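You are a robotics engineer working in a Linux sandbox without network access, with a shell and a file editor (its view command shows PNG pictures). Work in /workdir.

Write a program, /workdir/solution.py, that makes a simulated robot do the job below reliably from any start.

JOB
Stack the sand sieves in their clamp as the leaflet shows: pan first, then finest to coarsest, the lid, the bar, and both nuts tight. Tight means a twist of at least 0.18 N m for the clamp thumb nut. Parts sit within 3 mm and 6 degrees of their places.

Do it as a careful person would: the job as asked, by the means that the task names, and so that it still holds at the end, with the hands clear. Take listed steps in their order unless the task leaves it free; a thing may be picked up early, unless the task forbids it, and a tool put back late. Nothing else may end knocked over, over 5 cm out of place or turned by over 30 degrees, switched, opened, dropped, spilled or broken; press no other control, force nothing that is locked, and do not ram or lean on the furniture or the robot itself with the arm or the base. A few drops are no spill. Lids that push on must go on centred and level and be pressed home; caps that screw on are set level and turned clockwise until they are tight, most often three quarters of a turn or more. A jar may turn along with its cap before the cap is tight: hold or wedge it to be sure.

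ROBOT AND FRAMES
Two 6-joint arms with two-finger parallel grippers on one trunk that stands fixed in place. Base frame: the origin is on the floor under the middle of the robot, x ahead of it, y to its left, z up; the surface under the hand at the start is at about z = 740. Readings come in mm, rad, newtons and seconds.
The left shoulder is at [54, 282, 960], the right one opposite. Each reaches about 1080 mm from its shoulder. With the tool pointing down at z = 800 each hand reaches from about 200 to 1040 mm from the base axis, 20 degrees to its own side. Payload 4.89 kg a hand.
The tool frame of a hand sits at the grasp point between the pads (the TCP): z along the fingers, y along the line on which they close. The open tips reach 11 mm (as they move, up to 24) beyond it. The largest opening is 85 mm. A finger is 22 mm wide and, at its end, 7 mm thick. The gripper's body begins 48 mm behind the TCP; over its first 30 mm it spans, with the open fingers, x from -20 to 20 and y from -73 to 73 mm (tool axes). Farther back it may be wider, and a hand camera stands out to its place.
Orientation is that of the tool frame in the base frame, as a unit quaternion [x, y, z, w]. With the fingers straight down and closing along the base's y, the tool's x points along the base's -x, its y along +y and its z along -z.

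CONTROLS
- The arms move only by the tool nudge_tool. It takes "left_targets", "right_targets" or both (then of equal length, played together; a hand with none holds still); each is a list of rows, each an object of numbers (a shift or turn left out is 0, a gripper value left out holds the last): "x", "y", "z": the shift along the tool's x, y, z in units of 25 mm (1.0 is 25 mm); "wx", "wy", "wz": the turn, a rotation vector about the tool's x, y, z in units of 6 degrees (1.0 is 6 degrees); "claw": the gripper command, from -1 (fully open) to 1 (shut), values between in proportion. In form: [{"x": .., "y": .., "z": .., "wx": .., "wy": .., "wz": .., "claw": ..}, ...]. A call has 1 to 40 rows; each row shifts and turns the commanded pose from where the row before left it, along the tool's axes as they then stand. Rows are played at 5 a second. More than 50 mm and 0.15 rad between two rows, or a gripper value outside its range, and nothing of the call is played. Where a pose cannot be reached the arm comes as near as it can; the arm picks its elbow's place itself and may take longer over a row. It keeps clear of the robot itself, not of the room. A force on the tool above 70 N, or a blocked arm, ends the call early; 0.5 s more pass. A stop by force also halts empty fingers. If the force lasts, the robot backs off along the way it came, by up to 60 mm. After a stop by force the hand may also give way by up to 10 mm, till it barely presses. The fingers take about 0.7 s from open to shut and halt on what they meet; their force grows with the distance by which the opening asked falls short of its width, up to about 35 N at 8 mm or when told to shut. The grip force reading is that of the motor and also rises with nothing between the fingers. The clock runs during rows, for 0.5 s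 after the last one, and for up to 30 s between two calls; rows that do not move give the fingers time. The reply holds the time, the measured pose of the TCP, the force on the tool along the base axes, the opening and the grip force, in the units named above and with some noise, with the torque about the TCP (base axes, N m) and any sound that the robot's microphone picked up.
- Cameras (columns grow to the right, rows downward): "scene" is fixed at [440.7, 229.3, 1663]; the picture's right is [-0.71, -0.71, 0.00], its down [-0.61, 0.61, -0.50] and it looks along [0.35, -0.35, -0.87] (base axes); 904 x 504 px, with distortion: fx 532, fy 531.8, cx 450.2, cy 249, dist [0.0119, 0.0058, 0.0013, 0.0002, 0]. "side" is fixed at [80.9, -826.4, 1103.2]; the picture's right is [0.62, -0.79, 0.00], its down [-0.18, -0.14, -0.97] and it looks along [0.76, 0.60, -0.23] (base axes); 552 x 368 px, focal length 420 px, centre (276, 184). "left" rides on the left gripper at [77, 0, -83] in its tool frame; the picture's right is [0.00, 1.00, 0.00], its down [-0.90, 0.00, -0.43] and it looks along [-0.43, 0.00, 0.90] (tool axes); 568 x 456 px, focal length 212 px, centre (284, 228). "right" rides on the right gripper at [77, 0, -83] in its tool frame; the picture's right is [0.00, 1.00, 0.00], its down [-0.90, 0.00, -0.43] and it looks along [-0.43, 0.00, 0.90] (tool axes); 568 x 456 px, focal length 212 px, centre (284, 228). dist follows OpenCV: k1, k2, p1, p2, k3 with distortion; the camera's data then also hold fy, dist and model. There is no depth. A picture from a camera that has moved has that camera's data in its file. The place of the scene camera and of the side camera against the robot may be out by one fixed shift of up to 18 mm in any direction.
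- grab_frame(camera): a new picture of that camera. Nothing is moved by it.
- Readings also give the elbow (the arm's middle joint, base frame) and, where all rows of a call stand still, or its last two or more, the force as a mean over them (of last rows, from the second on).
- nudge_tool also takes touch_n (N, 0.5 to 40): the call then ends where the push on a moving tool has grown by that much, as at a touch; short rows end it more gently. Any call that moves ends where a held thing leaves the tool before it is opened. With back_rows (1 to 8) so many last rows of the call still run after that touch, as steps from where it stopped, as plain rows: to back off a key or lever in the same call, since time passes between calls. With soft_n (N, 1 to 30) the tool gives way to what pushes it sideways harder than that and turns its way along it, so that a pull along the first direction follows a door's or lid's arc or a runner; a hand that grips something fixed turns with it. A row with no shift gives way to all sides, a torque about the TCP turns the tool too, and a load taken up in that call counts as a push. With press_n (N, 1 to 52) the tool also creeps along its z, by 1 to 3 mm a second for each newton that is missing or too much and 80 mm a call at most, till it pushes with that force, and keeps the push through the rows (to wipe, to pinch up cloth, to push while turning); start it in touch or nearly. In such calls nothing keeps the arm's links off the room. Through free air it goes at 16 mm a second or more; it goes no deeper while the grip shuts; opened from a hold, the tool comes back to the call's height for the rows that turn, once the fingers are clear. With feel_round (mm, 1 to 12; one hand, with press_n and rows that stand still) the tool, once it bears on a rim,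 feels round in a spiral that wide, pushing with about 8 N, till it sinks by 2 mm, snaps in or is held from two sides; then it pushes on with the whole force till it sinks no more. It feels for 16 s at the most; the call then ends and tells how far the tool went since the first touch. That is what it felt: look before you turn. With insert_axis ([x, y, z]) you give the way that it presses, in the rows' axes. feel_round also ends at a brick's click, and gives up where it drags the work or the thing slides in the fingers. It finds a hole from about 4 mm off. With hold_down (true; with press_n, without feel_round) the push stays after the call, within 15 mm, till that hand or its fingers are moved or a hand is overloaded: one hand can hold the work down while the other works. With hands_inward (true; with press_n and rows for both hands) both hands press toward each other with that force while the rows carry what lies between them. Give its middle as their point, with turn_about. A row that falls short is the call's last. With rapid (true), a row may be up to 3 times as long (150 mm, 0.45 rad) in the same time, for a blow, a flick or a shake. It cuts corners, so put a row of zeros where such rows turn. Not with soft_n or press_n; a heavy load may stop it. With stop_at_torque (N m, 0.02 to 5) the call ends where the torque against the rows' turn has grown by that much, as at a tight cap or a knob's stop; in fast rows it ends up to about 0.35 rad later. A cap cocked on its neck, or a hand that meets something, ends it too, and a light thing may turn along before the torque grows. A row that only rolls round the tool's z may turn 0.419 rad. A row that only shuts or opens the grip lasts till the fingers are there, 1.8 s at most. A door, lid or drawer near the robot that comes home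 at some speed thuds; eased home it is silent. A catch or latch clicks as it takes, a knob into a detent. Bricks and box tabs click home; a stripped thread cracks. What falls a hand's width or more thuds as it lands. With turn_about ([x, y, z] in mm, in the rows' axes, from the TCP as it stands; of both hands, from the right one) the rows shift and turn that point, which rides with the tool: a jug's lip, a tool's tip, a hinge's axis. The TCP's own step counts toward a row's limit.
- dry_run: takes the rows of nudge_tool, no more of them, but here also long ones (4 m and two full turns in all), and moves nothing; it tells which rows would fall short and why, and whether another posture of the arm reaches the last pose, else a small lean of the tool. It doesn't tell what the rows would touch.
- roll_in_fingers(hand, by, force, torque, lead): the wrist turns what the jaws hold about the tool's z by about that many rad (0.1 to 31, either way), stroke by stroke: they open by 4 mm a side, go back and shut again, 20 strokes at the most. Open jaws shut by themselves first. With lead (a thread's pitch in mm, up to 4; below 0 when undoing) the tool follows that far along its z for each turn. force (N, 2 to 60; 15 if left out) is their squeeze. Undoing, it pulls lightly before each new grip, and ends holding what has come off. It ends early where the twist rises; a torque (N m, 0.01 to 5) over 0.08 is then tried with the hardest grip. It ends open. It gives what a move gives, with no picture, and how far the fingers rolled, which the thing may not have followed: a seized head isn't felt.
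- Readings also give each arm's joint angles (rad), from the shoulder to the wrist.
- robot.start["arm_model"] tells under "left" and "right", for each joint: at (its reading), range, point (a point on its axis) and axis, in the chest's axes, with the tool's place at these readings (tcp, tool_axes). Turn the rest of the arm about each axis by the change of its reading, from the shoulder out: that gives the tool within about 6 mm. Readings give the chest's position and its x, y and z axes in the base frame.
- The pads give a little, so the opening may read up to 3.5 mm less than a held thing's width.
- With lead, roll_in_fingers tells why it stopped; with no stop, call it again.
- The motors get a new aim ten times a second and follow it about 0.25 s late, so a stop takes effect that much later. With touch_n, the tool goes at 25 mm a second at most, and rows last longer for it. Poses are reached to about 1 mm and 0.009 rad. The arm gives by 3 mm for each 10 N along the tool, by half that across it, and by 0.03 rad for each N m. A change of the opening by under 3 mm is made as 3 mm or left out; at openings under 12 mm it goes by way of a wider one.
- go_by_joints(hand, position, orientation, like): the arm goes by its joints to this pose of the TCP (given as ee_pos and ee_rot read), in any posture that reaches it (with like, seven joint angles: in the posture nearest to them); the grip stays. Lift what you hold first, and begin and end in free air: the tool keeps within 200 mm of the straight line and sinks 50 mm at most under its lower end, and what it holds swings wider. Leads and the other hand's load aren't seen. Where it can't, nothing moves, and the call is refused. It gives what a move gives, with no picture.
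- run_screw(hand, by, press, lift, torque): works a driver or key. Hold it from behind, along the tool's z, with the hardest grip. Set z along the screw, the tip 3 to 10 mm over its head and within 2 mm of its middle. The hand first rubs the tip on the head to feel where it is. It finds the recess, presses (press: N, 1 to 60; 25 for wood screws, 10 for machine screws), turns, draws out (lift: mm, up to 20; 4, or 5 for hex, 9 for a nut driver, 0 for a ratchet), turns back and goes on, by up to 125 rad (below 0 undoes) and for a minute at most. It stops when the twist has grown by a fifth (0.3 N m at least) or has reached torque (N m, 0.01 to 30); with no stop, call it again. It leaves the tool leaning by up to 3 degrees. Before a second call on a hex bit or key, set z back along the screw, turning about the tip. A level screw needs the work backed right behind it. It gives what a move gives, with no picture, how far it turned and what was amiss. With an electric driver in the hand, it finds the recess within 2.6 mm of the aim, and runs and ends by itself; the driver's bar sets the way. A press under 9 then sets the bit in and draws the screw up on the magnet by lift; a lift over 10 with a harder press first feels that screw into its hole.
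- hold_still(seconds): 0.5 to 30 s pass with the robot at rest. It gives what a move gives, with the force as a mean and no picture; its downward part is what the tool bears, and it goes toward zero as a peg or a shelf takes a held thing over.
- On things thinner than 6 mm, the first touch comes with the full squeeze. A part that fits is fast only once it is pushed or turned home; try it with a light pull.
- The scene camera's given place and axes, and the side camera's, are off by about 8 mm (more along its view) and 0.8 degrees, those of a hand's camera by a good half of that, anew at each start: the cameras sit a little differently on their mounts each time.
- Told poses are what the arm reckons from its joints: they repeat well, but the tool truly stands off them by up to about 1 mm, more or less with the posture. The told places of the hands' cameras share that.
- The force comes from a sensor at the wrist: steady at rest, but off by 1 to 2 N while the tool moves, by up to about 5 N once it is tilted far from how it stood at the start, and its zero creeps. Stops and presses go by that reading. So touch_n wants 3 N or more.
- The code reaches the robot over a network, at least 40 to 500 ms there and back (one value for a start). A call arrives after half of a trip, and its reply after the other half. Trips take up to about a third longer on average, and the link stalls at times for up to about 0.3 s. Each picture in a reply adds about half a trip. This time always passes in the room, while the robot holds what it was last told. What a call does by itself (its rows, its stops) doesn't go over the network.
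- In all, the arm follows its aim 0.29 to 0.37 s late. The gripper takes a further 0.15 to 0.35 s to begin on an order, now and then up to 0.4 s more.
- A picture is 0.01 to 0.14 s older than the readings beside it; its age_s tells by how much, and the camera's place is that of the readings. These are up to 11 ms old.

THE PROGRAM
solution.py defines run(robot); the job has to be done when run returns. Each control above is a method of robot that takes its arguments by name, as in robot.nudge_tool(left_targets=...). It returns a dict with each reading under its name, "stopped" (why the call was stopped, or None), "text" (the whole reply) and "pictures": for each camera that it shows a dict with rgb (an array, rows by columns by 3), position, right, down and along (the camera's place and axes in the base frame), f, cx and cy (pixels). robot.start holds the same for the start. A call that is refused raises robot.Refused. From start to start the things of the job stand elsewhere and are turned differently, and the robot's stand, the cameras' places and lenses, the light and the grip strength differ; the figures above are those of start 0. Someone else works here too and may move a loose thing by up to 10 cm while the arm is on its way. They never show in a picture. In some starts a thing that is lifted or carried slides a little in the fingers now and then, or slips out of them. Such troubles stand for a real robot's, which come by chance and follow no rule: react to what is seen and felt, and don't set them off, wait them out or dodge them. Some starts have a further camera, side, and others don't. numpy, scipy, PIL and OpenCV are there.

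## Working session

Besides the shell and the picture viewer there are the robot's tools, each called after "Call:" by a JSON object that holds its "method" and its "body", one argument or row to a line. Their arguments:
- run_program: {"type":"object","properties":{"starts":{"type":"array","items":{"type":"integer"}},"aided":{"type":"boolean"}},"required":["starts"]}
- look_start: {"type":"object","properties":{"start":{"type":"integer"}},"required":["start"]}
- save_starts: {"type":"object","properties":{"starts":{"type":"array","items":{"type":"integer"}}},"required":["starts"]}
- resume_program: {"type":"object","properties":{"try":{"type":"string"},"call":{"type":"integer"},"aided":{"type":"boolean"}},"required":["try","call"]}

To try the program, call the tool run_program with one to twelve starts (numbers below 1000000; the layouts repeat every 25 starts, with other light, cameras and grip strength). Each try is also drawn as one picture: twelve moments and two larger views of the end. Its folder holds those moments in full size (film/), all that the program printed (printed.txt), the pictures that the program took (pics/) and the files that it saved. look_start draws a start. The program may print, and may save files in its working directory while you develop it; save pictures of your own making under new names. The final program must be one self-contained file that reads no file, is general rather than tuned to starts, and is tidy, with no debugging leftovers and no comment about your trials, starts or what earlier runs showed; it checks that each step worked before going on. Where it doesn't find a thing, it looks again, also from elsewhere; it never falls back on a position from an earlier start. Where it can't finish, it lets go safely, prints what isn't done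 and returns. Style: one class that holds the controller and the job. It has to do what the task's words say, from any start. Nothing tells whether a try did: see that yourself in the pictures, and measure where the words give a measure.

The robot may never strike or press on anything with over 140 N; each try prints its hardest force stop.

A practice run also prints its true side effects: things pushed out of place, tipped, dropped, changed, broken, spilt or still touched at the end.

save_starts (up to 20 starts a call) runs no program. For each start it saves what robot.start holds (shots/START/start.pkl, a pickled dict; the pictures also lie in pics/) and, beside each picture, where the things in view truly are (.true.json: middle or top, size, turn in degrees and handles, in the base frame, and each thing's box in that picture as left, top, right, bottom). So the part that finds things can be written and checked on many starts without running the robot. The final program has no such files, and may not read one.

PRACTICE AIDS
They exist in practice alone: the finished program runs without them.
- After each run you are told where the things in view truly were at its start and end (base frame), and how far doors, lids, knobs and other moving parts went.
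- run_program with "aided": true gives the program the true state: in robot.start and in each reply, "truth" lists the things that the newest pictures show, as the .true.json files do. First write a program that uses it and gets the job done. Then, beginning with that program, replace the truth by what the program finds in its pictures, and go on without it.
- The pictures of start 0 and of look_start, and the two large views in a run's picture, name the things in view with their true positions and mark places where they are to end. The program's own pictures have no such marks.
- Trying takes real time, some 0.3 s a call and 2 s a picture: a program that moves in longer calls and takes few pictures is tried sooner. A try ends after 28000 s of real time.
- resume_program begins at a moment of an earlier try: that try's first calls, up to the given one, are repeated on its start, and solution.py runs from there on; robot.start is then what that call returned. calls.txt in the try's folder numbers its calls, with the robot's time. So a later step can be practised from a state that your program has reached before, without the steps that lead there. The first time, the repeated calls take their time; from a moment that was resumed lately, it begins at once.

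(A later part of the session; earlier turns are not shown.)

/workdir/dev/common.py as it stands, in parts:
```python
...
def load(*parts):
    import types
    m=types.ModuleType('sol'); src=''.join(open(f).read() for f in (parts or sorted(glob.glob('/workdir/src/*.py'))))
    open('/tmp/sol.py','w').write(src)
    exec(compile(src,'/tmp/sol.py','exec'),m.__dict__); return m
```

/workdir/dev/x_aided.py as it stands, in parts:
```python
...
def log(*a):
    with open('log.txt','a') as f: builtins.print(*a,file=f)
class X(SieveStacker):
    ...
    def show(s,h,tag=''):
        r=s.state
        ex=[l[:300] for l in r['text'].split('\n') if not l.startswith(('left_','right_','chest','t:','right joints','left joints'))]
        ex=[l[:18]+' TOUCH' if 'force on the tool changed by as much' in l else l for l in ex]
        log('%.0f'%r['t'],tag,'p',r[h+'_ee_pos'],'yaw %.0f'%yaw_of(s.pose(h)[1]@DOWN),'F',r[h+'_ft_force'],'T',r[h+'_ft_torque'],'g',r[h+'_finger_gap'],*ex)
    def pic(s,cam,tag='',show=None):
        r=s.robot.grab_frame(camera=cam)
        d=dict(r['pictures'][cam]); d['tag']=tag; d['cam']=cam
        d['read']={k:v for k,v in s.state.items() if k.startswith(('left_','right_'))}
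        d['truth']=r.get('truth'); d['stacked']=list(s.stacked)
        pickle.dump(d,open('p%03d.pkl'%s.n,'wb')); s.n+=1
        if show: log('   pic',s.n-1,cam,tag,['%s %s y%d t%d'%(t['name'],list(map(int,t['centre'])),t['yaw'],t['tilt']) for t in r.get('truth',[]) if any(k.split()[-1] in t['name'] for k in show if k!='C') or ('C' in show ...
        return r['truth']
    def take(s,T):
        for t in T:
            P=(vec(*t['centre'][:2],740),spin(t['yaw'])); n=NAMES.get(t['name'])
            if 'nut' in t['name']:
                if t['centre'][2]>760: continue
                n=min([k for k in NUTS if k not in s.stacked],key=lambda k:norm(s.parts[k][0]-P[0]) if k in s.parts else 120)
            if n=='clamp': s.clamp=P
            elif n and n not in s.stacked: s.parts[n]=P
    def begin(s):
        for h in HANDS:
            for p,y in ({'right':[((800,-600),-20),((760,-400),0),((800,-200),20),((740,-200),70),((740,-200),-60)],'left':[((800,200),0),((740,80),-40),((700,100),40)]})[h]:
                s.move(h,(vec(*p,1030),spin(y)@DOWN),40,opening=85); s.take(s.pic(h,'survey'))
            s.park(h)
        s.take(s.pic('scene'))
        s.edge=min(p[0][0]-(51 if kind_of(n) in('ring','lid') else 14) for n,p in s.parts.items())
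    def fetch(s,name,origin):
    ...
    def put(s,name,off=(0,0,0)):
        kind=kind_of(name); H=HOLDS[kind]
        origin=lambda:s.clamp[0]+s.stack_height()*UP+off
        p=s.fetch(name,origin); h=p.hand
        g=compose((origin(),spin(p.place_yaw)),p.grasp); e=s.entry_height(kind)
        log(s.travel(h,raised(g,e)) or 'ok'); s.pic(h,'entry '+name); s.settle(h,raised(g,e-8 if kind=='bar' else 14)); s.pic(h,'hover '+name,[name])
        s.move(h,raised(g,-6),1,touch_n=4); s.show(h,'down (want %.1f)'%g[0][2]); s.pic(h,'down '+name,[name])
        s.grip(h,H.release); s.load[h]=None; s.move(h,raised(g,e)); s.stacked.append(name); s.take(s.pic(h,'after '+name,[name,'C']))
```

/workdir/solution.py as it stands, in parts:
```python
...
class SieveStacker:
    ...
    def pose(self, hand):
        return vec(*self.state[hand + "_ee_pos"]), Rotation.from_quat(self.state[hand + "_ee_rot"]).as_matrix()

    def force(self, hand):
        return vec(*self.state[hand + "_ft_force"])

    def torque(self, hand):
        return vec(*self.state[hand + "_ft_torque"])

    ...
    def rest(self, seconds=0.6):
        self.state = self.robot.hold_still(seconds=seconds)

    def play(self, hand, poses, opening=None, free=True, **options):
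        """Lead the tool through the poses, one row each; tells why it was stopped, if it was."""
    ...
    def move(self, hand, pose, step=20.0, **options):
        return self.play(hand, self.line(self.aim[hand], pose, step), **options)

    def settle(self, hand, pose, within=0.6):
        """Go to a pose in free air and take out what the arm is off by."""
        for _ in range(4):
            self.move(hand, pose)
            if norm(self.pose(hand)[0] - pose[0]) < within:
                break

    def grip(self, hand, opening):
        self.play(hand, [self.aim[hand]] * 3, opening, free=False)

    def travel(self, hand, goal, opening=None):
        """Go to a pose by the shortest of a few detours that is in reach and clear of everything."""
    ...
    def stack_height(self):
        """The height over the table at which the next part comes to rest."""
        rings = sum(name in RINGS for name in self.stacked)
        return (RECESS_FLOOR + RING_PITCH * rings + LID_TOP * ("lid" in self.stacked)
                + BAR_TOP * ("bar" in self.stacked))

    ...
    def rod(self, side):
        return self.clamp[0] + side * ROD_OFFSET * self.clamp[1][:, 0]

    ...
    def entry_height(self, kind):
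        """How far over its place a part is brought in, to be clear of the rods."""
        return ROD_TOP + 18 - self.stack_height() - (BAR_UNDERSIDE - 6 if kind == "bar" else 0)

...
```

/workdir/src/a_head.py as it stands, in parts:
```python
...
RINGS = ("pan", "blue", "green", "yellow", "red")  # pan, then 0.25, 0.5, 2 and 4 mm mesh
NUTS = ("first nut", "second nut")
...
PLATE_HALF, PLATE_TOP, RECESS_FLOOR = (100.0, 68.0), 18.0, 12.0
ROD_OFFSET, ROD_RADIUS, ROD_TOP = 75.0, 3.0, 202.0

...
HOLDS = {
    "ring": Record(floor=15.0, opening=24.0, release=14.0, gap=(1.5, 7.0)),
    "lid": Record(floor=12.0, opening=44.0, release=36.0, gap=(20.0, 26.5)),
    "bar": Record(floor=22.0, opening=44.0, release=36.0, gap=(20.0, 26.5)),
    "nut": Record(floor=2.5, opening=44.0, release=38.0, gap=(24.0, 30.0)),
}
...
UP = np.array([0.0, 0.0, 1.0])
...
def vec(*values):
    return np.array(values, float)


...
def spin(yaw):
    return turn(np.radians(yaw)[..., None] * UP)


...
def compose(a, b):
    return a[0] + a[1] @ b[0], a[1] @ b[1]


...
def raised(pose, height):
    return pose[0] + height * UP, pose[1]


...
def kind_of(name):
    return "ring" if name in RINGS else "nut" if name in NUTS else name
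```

```bash
cd /workdir; sed "s/clamp thumb //g; s/ p \[[^]]*\]//; s/.*pic.* right turn/@/; s/'sieve clamp \[887, -148, 841\] y2 t0', //; s/, 'nut \[961[^']*'//; s/T \[[^,]*,[^,]*,/Tz[/" runs/015*/log.txt | cut -c1-230 | grep -v '^ok\|^None\|lifted\|gripped' | tr '\n' '~' | sed 's/~@//g' | tr '~' '\n' 
```

```text
PLAN second nut left 10 -15.0 -30.0 [720. -80. 740.]
510 relay yaw -30 F [0.1, 0.3, 1.3] Tz[ 0.0] g 27.6 stopped in row 15  TOUCH
   pic 4 left relayed ['nut [720, -79, 747] y-173 t0']
PLAN second nut right 0 15.0 50.0 None
539 down yaw 110 F [0.0, -0.2, 1.5] Tz[ 0.01] g 27.6 stopped in row 14  TOUCH
   pic 9 right down ['nut [813, -147, 949] y-79 t1']
nut bottom 942.1
546 down yaw 110 F [-0.1, 0.2, 1.1] Tz[ 0.01] g 27.6 stopped in row 13  TOUCH
   pic 10 right down ['nut [813, -149, 949] y-79 t1']
nut bottom 942.0
554 down yaw 110 F [0.3, 0.0, 0.7] Tz[ 0.01] g 27.6 stopped in row 13  TOUCH
   pic 11 right down ['nut [813, -149, 949] y-79 t0']
nut bottom 942.1
562 down yaw 110 F [-0.4, -0.4, 1.2] Tz[ 0.0] g 27.6 stopped in row 13  TOUCH
   pic 12 right down ['nut [814, -150, 949] y-79 t0']
nut bottom 942.2
571 down yaw 110 F [-0.5, 1.1, 0.2] Tz[ 0.0] g 27.2 stopped in row 18  TOUCH
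   pic 13 right down ['nut [813, -150, 944] y-82 t0']
nut bottom 937.5
577 turn yaw -70 F [-0.3, -0.3, 0.6] Tz[ 0.03] g 27.2 ['clamp bar [887, -148, 914] y-179 t0', 'nut [813, -150, 943] y97 t0']
591 turn yaw -70 F [-1.9, 2.7, 0.4] Tz[ 0.04] g 27.2 ['clamp bar [887, -149, 914] y-179 t0', 'nut [813, -150, 943] y-83 t0']
605 turn yaw -70 F [-2.8, 2.7, 1.1] Tz[ 0.04] g 27.2 ['clamp bar [888, -149, 914] y-179 t0', 'nut [813, -150, 942] y96 t0']
620 turn yaw -70 F [-4.5, 0.5, 0.5] Tz[ 0.04] g 27.2 ['clamp bar [888, -149, 914] y-179 t0', 'nut [813, -150, 942] y-84 t0']
635 turn yaw -70 F [-3.5, -0.1, 1.0] Tz[ 0.02] g 27.2 ['clamp bar [888, -149, 914] y-179 t0', 'nut [813, -150, 941] y95 t0']
649 turn yaw -70 F [0.4, -0.5, 1.0] Tz[ 0.02] g 27.2 ['clamp bar [888, -149, 914] y-179 t0', 'nut [813, -150, 941] y-85 t0']
663 turn yaw -70 F [1.0, -0.1, 1.1] Tz[ 0.04] g 27.2 ['clamp bar [888, -149, 914] y-179 t0', 'nut [813, -150, 940] y96 t0']
678 turn yaw -70 F [-0.8, 0.0, 1.4] Tz[ 0.0] g 27.2 ['clamp bar [888, -149, 914] y-179 t0', 'nut [813, -150, 940] y-84 t0']
692 turn yaw -70 F [-3.3, -0.1, 0.8] Tz[ 0.01] g 27.2 ['clamp bar [888, -149, 914] y-179 t0', 'nut [813, -150, 939] y95 t0']
707 turn yaw -70 F [-2.5, 2.1, 0.6] Tz[ 0.03] g 26.8 ['clamp bar [888, -149, 914] y-179 t0', 'nut [813, -150, 939] y-85 t0']
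722 turn yaw -70 F [-1.8, 2.8, 0.2] Tz[ 0.03] g 26.8 ['clamp bar [888, -149, 914] y-179 t0', 'nut [813, -150, 938] y95 t0']
736 turn yaw -70 F [-0.3, -0.1, 0.4] Tz[ 0.01] g 26.8 ['clamp bar [888, -148, 914] y-178 t0', 'nut [813, -150, 938] y-85 t0']
749 turn yaw 15 F [0.4, 0.0, 1.1] Tz[ -0.06] g 26.8 stopped in row 14 (right hand): the torque grew by the amount asked; the commanded pose is now the measured one ['clamp bar [887, -148, 914] y-178 t0', 'nut [813, -150, 938] y-180 t0']
751 still yaw 16 F [0.1, -0.7, 0.3] Tz[ -0.01] g 26.8
760 open yaw 50 F [0.1, -0.1, 0.5] Tz[ 0.01] g 38.0
763 shut yaw 50 F [-0.4, 0.1, 0.7] Tz[ -0.03] g 27.6
764 step yaw 46 F [0.0, -0.4, 0.7] Tz[ 0.08] g 27.2 ['nut [813, -151, 938] y179 t0']
765 step yaw 42 F [-2.8, 0.0, 0.5] Tz[ 0.1] g 27.2 ['nut [813, -151, 938] y176 t0']
766 step yaw 38 F [0.2, 0.2, 0.7] Tz[ 0.1] g 27.2 ['nut [813, -151, 938] y172 t0']
768 step yaw 34 F [-3.9, -0.6, 0.6] Tz[ 0.11] g 27.2 ['nut [813, -151, 938] y168 t0']
769 step yaw 30 F [-1.0, -0.8, 0.9] Tz[ 0.13] g 27.2 ['nut [813, -151, 938] y165 t0']
770 step yaw 26 F [0.2, -0.3, 0.7] Tz[ 0.11] g 27.2 ['nut [813, -150, 937] y161 t0']
772 step yaw 22 F [-3.2, -0.1, 0.4] Tz[ 0.14] g 27.2 ['nut [813, -150, 937] y157 t0']
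773 step yaw 18 F [-0.4, -1.1, 0.4] Tz[ 0.14] g 27.2 ['nut [813, -150, 937] y153 t0']
774 step yaw 14 F [0.2, -0.6, 0.9] Tz[ 0.12] g 27.2 ['nut [813, -150, 937] y149 t0']
776 step yaw 10 F [-0.1, -1.0, 0.8] Tz[ 0.15] g 26.8 ['nut [813, -150, 937] y145 t0']
777 step yaw 7 F [0.0, -0.3, 0.6] Tz[ 0.15] g 26.8 ['nut [813, -150, 937] y142 t0']
778 step yaw 2 F [0.1, -1.2, 0.8] Tz[ 0.18] g 27.2 ['nut [813, -150, 937] y138 t0']
780 step yaw -1 F [0.1, -0.7, 0.3] Tz[ 0.14] g 27.2 ['nut [813, -150, 937] y134 t0']
781 step yaw -6 F [-2.8, -0.1, 0.5] Tz[ 0.17] g 27.2 ['nut [813, -150, 937] y130 t0']
782 step yaw -10 F [0.1, -0.4, 0.7] Tz[ 0.17] g 27.2 ['nut [813, -150, 937] y126 t0']
786 open yaw -10 F [0.0, -0.6, 1.0] Tz[ 0.0] g 38.0 ['nut [813, -150, 937] y126 t0']
```

```bash
cd /workdir; sed -i 's/75.0, 3.0, 202.0/74.0, 3.0, 202.0/' src/a_head.py
cat >> dev/x_aided.py <<'E'
    def probe(s,h,g,top,offs,name):
        for o in offs:
            P=(g[0]+(o[0],o[1],0),spin(float(o[2]))@g[1])
            s.settle(h,raised(P,top),.4); F0=[];T0=[]
            for i in range(2): s.rest(.5); F0.append(s.force(h)); T0.append(s.torque(h))
            s.move(h,raised(P,top-11),.5,touch_n=3); p=s.pose(h)[0]
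            s.move(h,raised(s.aim[h],-1),free=False); F=[];T=[]
            for i in range(2): s.rest(.5); F.append(s.force(h)); T.append(s.torque(h))
            F=np.mean(F,0)-np.mean(F0,0); T=np.mean(T,0)-np.mean(T0,0)
            t=[t for t in s.pic(h,'probe '+name) if name in t['name']][0]
            log(o,'off',np.round(p-g[0],1),'F',F.round(1),'T',T.round(2),'r',np.round(vec(-T[1],T[0])/max(F[2],.3)*1000),t['centre'],t['yaw'],t['tilt'])
            s.move(h,raised(P,top))
E
cat src/*.py dev/x_aided.py > solution.py; cat >> solution.py <<'E'
def put(s,name,offs):
        kind=kind_of(name); H=HOLDS[kind]
        origin=lambda:s.clamp[0]+s.stack_height()*UP
        p=s.fetch(name,origin); h=p.hand
        g=compose((origin(),spin(p.place_yaw)),p.grasp); e=s.entry_height(kind); top=e-8 if kind=='bar' else 12
        log(s.travel(h,raised(g,e)) or 'ok', 'tcp-centre',(g[0]-origin()).round())
        if kind=='bar': top=38
        s.probe(h,g,top,offs,name)
        s.settle(h,raised(g,top)); s.pic(h,'hover '+name,[name])
        s.move(h,raised(g,-6),1,touch_n=4); s.show(h,'down (want %.1f)'%g[0][2])
        s.grip(h,H.release); s.load[h]=None; s.move(h,raised(g,e)); s.stacked.append(name); s.take(s.pic(h,'after '+name,[name,'C']))
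def run(robot):
    s=X(robot); s.begin()
    O=[(1,0,0),(-1,0,0),(0,1,0),(0,-1,0),(2,0,0),(-2,0,0),(0,2,0),(0,-2,0),(3.5,0,0),(0,3.5,0),(-3.5,0,0)]
    put(s,'pan',O[4:]); put(s,'blue',O)
    for n in RINGS[2:]: s.put(n)
    put(s,'lid',O[4:9]); put(s,'bar',O[:8]+[(0,0,.7),(0,0,-.7),(0,0,1.4),(0,0,-1.4)])
    for side,off in ((1,(1.2,-1,0)),(-1,(-2,2.5,0))):
        name=[n for n in NUTS if n not in s.stacked][0]
        origin=lambda:s.rod(side)+s.stack_height()*UP
        p=s.fetch(name,origin); h=p.hand
        g=compose((origin()+off,spin(p.place_yaw)),p.grasp)
        log(s.travel(h,raised(g,45))); s.settle(h,raised(g,15)); s.pic(h,'hover nut',['nut','C'])
        s.move(h,g,.5,touch_n=3); s.show(h,'touch')
        s.play(h,[s.aim[h]]*3,press_n=6,feel_round=4,insert_axis=list(map(float,-s.aim[h][1][2]))); s.aim[h]=s.pose(h); s.show(h,'felt'); s.pic(h,'felt',['nut','C']); log(s.state.keys())
        s.grip(h,38); s.show(h,'open'); s.load[h]=None; s.stacked.append(name); s.move(h,raised(s.aim[h],40)); s.show(h,'up'); s.pic(h,'felt',['nut','C'])
E
```

```text
(no output)
```

Call:
{"method": "run_program", "body": {
  "starts": [4],
  "aided": true
}}

```text
start 4: the program ran to its end; ended at 901 s after 577 calls; force stops 0; side effects: none; picture: runs/016_start4/film.png
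truly, at the start (base frame, mm): sieve clamp middle [884.0, -267.0, 841.0], turned 102.0 degrees; catch pan middle [692.0, -505.0, 757.0], turned 91.0 degrees; blue sieve middle [819.0, -14.0, 757.0], turned -165.0 degrees; green sieve middle [743.0, -680.0, 757.0], turned -92.0 degrees; yellow sieve middle [731.0, 192.0, 757.0], turned -36.0 degrees; red sieve middle [901.0, -465.0, 757.0], turned 118.0 degrees; sieve lid middle [663.0, -85.0, 753.0], turned 160.0 degrees; clamp bar middle [693.0, -284.0, 757.0], turned -70.0 degrees; clamp thumb nut middle [885.0, 110.0, 747.0], turned -129.0 degrees; clamp thumb nut middle [963.0, -585.0, 747.0], turned 157.0 degrees
truly, at the end (base frame, mm): sieve clamp middle [884.0, -267.0, 841.0], turned 102.0 degrees; catch pan middle [884.0, -266.0, 769.0], turned -155.0 degrees; blue sieve middle [883.0, -267.0, 796.0], turned -81.0 degrees; green sieve middle [742.0, -679.0, 757.0], turned -92.0 degrees; yellow sieve middle [882.0, -266.0, 823.0], turned -103.0 degrees; red sieve middle [883.0, -265.0, 850.0], turned 99.0 degrees; sieve lid middle [882.0, -264.0, 873.0], turned 124.0 degrees; clamp bar middle [884.0, -267.0, 887.0], turned -79.0 degrees; clamp thumb nut middle [894.0, 92.0, 747.0], turned -135.0 degrees; clamp thumb nut middle [898.0, -339.0, 944.0], turned -152.0 degrees; sieve leaflet middle [1144.0, -189.0, 873.0], turned -95.0 degrees
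```

```bash
cd /workdir; sed "s/clamp thumb //g; s/\.0,/,/g; s/\.0\]/]/g" runs/016*/log.txt | cut -c1-400 | grep -v '^None\|lifted\|gripped\|^ok$\|green\|yellow\|red\|dict_keys'
```

```text
PLAN pan right 0 -15.0 100.0 None
ok tcp-centre [-48.  -8.  39.]
(2, 0, 0) off [ 1.3 -0.3  7. ] F [-0.9 -0.2  0.5] T [-0.   -0.08 -0.01] r [160. -10.] [885, -266, 776] -155.0 1
(-2, 0, 0) off [-1.1 -0.1  7.2] F [ 0.7 -0.2  1.3] T [ 0.02 -0.02 -0.01] r [19. 15.] [882, -267, 775] -156.0 1
(0, 2, 0) off [-0.1  2.1  7.8] F [ 0.4 -0.4  3.9] T [0.12 0.02 0.02] r [-6. 29.] [883, -264, 776] -155.0 0
(0, -2, 0) off [ 0.1 -1.3  6. ] F [-1.6  1.9  3.2] T [ 0.07 -0.12  0.1 ] r [36. 22.] [884, -267, 774] -155.0 1
(3.5, 0, 0) off [3.8 0.4 7.2] F [-0.5 -0.2  2.8] T [ 0.12 -0.15  0.02] r [52. 45.] [888, -266, 776] -156.0 1
(0, 3.5, 0) off [-0.2  3.4  7.6] F [-0.5  0.1  5.4] T [0.03 0.02 0.02] r [-5.  6.] [883, -262, 776] -155.0 0
(-3.5, 0, 0) off [-3.4  0.   7.9] F [-0.6 -0.6  3.8] T [ 0.13 -0.1   0.02] r [26. 34.] [880, -266, 776] -156.0 0
   pic 20 right hover pan ['catch pan [884, -266, 780] y-155 t0']
160 down (want 791.0) p [835.8, -275.5, 791.7] yaw 100 F [-0.3, -0.4, 0.9] T [0.12, -0.01, 0.02] g 3.5 stopped in row 17  TOUCH
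   pic 21 right after pan ['sieve clamp [884, -267, 841] y102 t0', 'catch pan [884, -267, 769] y-156 t0']
PLAN blue right 0 15.0 100.0 None
MOVED2
PLAN blue right 0 15.0 100.0 None
ok tcp-centre [-48.  -8.  39.]
(1, 0, 0) off [0.7 0.1 0.7] F [ 0.3 -0.5  3.2] T [ 0.15 -0.03  0.  ] r [ 9. 45.] [885, -266, 796] -81.0 0
(-1, 0, 0) off [-1.   0.2  0.8] F [ 0.2 -0.7  4.1] T [ 0.17 -0.03  0.02] r [ 7. 41.] [883, -266, 796] -81.0 0
(0, 1, 0) off [-0.1  1.1  0.7] F [0.6 0.1 0.8] T [0.02 0.05 0.02] r [-62.  25.] [884, -265, 796] -81.0 0
(0, -1, 0) off [ 0.2 -1.1  6.8] F [-0.1 -0.5  3.7] T [-0.1  -0.12 -0.01] r [ 31. -27.] [884, -268, 803] -81.0 1
(2, 0, 0) off [1.8 0.1 6.8] F [-0.8  0.   2.9] T [-0.03 -0.2   0.02] r [71. -9.] [886, -267, 802] -81.0 1
(-2, 0, 0) off [-1.8 -0.1  7.5] F [ 0.4 -0.3  3.8] T [0.07 0.03 0.01] r [-8. 18.] [882, -267, 803] -81.0 0
(0, 2, 0) off [-0.2  2.1  7.5] F [-0.3 -0.1  3.6] T [ 0.11 -0.05  0.04] r [13. 32.] [883, -264, 803] -81.0 1
(0, -2, 0) off [ 0.7 -2.   7.2] F [0.2 0.1 4.4] T [-0.09 -0.04  0.02] r [  9. -20.] [884, -268, 803] -81.0 1
(3.5, 0, 0) off [3.9 0.1 6.5] F [-0.4 -0.4  2.4] T [ 0.12 -0.12  0.02] r [51. 49.] [887, -267, 803] -81.0 1
(0, 3.5, 0) off [-0.1  3.7  7.5] F [-0.4 -0.2  4.1] T [ 0.08 -0.09  0.  ] r [22. 20.] [884, -263, 803] -81.0 0
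(-3.5, 0, 0) off [-3.7  0.   7.4] F [0.  0.  3.2] T [-0.08 -0.08  0.02] r [ 23. -27.] [880, -267, 803] -81.0 0
   pic 39 right hover blue ['blue sieve [884, -266, 807] y-81 t0']
366 down (want 818.0) p [836.2, -275.5, 818.3] yaw 100 F [-0.1, -0.5, 0.7] T [0.1, -0.01, 0.01] g 4.3 stopped in row 16  TOUCH
   pic 40 right after blue ['sieve clamp [884, -267, 841] y102 t0', 'blue sieve [884, -266, 796] y-81 t0']
401 down (want 845.0) p [836.9, -275.3, 838.4] yaw 100 F [-0.1, -0.4, 0.3] T [0.03, -0.01, 0.01] g 0.0
441 down (want 872.0) p [837.8, -283.5, 864.7] yaw -70 F [0.1, -0.4, -1.2] T [0.02, 0.08, 0.03] g 2.7
472 down (want 899.0) p [860.5, -308.8, 892.3] yaw -30 F [-0.2, -0.2, -1.4] T [-0.03, 0, 0.02] g 4.3
PLAN lid right 0 15.0 -20.0 None
ok tcp-centre [ 0.  0. 36.]
(2, 0, 0) off [2.1 0.  0.9] F [ 0.1 -0.2  0.1] T [0.02 0.02 0.01] r [-67.  50.] [886, -267, 900] 125.0 0
(-2, 0, 0) off [-1.3 -0.1  1.1] F [-0.2 -0.2  0.4] T [ 0.02 -0.04  0.02] r [114.  57.] [883, -267, 900] 125.0 0
(0, 2, 0) off [0.6 2.  0.3] F [0.3 0.4 1. ] T [-0.04  0.06  0.01] r [-55. -40.] [884, -265, 900] 124.0 0
(0, -2, 0) off [-0.1 -2.2  0.6] F [ 0.  -0.2  0.8] T [0.04 0.   0.02] r [-0. 53.] [884, -269, 901] 125.0 0
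(3.5, 0, 0) off [ 3.3 -0.1  1.5] F [0.2 0.1 0.7] T [-0.02  0.05  0.02] r [-79. -21.] [887, -267, 900] 125.0 0
   pic 74 right hover lid ['sieve lid [884, -267, 913] y125 t0']
582 down (want 923.0) p [884.2, -266.8, 918.4] yaw -20 F [-0.6, 0.2, -1.3] T [-0.04, -0.09, 0.03] g 24.0
   pic 75 right after lid ['sieve clamp [884, -267, 841] y102 t0', 'sieve lid [882, -265, 873] y124 t0']
PLAN bar right 0 -70.0 282.0 None
ok tcp-centre [ 0.  0. 46.]
(1, 0, 0) off [ 0.4 -0.1 26.8] F [0.4 0.  0.5] T [ 0.    0.06 -0.01] r [-133.   11.] [885, -268, 939] -78.0 0
(-1, 0, 0) off [-0.7 -0.1 26.4] F [-0.6 -0.2  0.7] T [ 0.03 -0.09  0.01] r [129.  43.] [883, -268, 939] -78.0 0
(0, 1, 0) off [ 0.5  0.6 26.8] F [0.  0.2 0.7] T [-0.02  0.02  0.  ] r [-23. -23.] [885, -267, 939] -78.0 0
(0, -1, 0) off [ 0.5 -1.4 27.2] F [-0.2  0.2  0.6] T [-0.04 -0.04  0.01] r [ 69. -54.] [885, -269, 940] -78.0 0
(2, 0, 0) off [ 1.8 -0.6 26.7] F [-0.1  0.   0.6] T [ 0.01 -0.02  0.02] r [23. 15.] [886, -268, 940] -78.0 0
(-2, 0, 0) off [-1.2  0.4 26.8] F [-0.   0.2 -0.1] T [-0.02 -0.01  0.  ] r [ 17. -67.] [883, -267, 939] -78.0 0
(0, 2, 0) off [ 0.8  2.2 27. ] F [-0.1 -0.2  0.5] T [0.03 0.02 0.02] r [-30.  60.] [885, -266, 939] -78.0 0
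(0, -2, 0) off [-0.2 -2.  27.2] F [ 0.5 -0.4  0.5] T [0.05 0.08 0.03] r [-150.  100.] [884, -270, 939] -78.0 0
(0, 0, 0.7) off [ 0.1 -0.1 26.8] F [ 0.2 -0.3  0.8] T [0.04 0.04 0.02] r [-47.  47.] [884, -268, 940] -77.0 0
(0, 0, -0.7) off [ 0.   0.1 27.1] F [ 0.1 -0.1  0.5] T [0.03 0.02 0.02] r [-50.  60.] [884, -268, 940] -78.0 0
(0, 0, 1.4) off [ 0.6 -0.1 27.3] F [0.  0.5 0.8] T [-0.06  0.    0.02] r [ -0. -87.] [885, -268, 939] -77.0 0
(0, 0, -1.4) off [-0.2 -0.4 26.8] F [0.4 0.  0.5] T [-0.    0.06  0.02] r [-118.   -9.] [884, -268, 940] -79.0 0
   pic 92 right hover bar ['clamp bar [885, -267, 952] y-78 t0']
808 down (want 943.0) p [884.1, -266.8, 951.9] yaw -78 F [-0.3, -0.4, -0.1] T [0.05, -0.07, 0] g 24.0 stopped in row 33  TOUCH
   pic 93 right after bar ['sieve clamp [884, -267, 841] y102 t0', 'clamp bar [884, -268, 923] y-78 t0']
PLAN first nut right 20 30.0 50.0 None
   pic 98 right hover nut ['sieve clamp [884, -267, 841] y102 t0', 'nut [894, 92, 747] y-135 t0', 'nut [963, -585, 747] y157 t0']
840 touch p [866.4, -199.4, 966.2] yaw 50 F [-1.2, -0.7, 0.8] T [0.11, -0.2, 0.04] g 0.0 stopped in row 21  TOUCH
857 felt p [867.9, -200, 966.5] yaw 50 F [-2.3, 1.5, 7] T [0.18, -0.09, 0.06] g 0.0 the right tool went since the first touch: [1.5, -0.5, 0.2]
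   pic 99 right felt ['sieve clamp [884, -267, 841] y102 t0', 'nut [894, 92, 747] y-135 t0', 'nut [963, -585, 747] y157 t0']
860 open p [867.9, -200.2, 966.5] yaw 50 F [-0.6, -0.3, 0.2] T [0.07, -0.11, 0.04] g 38.1
861 up p [868.4, -200, 1003.2] yaw 50 F [-1.1, -0.4, -0.5] T [0.11, -0.19, 0.01] g 38.1
   pic 100 right felt ['sieve clamp [884, -267, 841] y102 t0', 'nut [894, 92, 747] y-135 t0', 'nut [963, -585, 747] y157 t0']
PLAN second nut right 10 -15.0 40.0 None
   pic 105 right hover nut ['sieve clamp [884, -267, 841] y102 t0', 'nut [894, 92, 747] y-135 t0', 'nut [898, -336, 953] y-148 t0']
886 touch p [895.6, -338.6, 969.7] yaw 40 F [-0.4, -0.8, 0.7] T [0.14, -0.09, 0.06] g 27.5 stopped in row 14  TOUCH
   pic 106 right felt ['sieve clamp [884, -267, 841] y102 t0', 'nut [894, 92, 747] y-135 t0', 'nut [898, -339, 944] y-152 t0']
899 open p [895.3, -342.3, 964.7] yaw 40 F [-1.3, -0.9, -0.1] T [0.16, -0.19, 0.04] g 38.3
901 up p [895.3, -342.4, 1004.7] yaw 40 F [-0.7, -0.7, -0.4] T [0.12, -0.12, 0.01] g 38.3
   pic 107 right felt ['sieve clamp [884, -267, 841] y102 t0', 'nut [894, 92, 747] y-135 t0', 'nut [898, -339, 944] y-152 t0']
```

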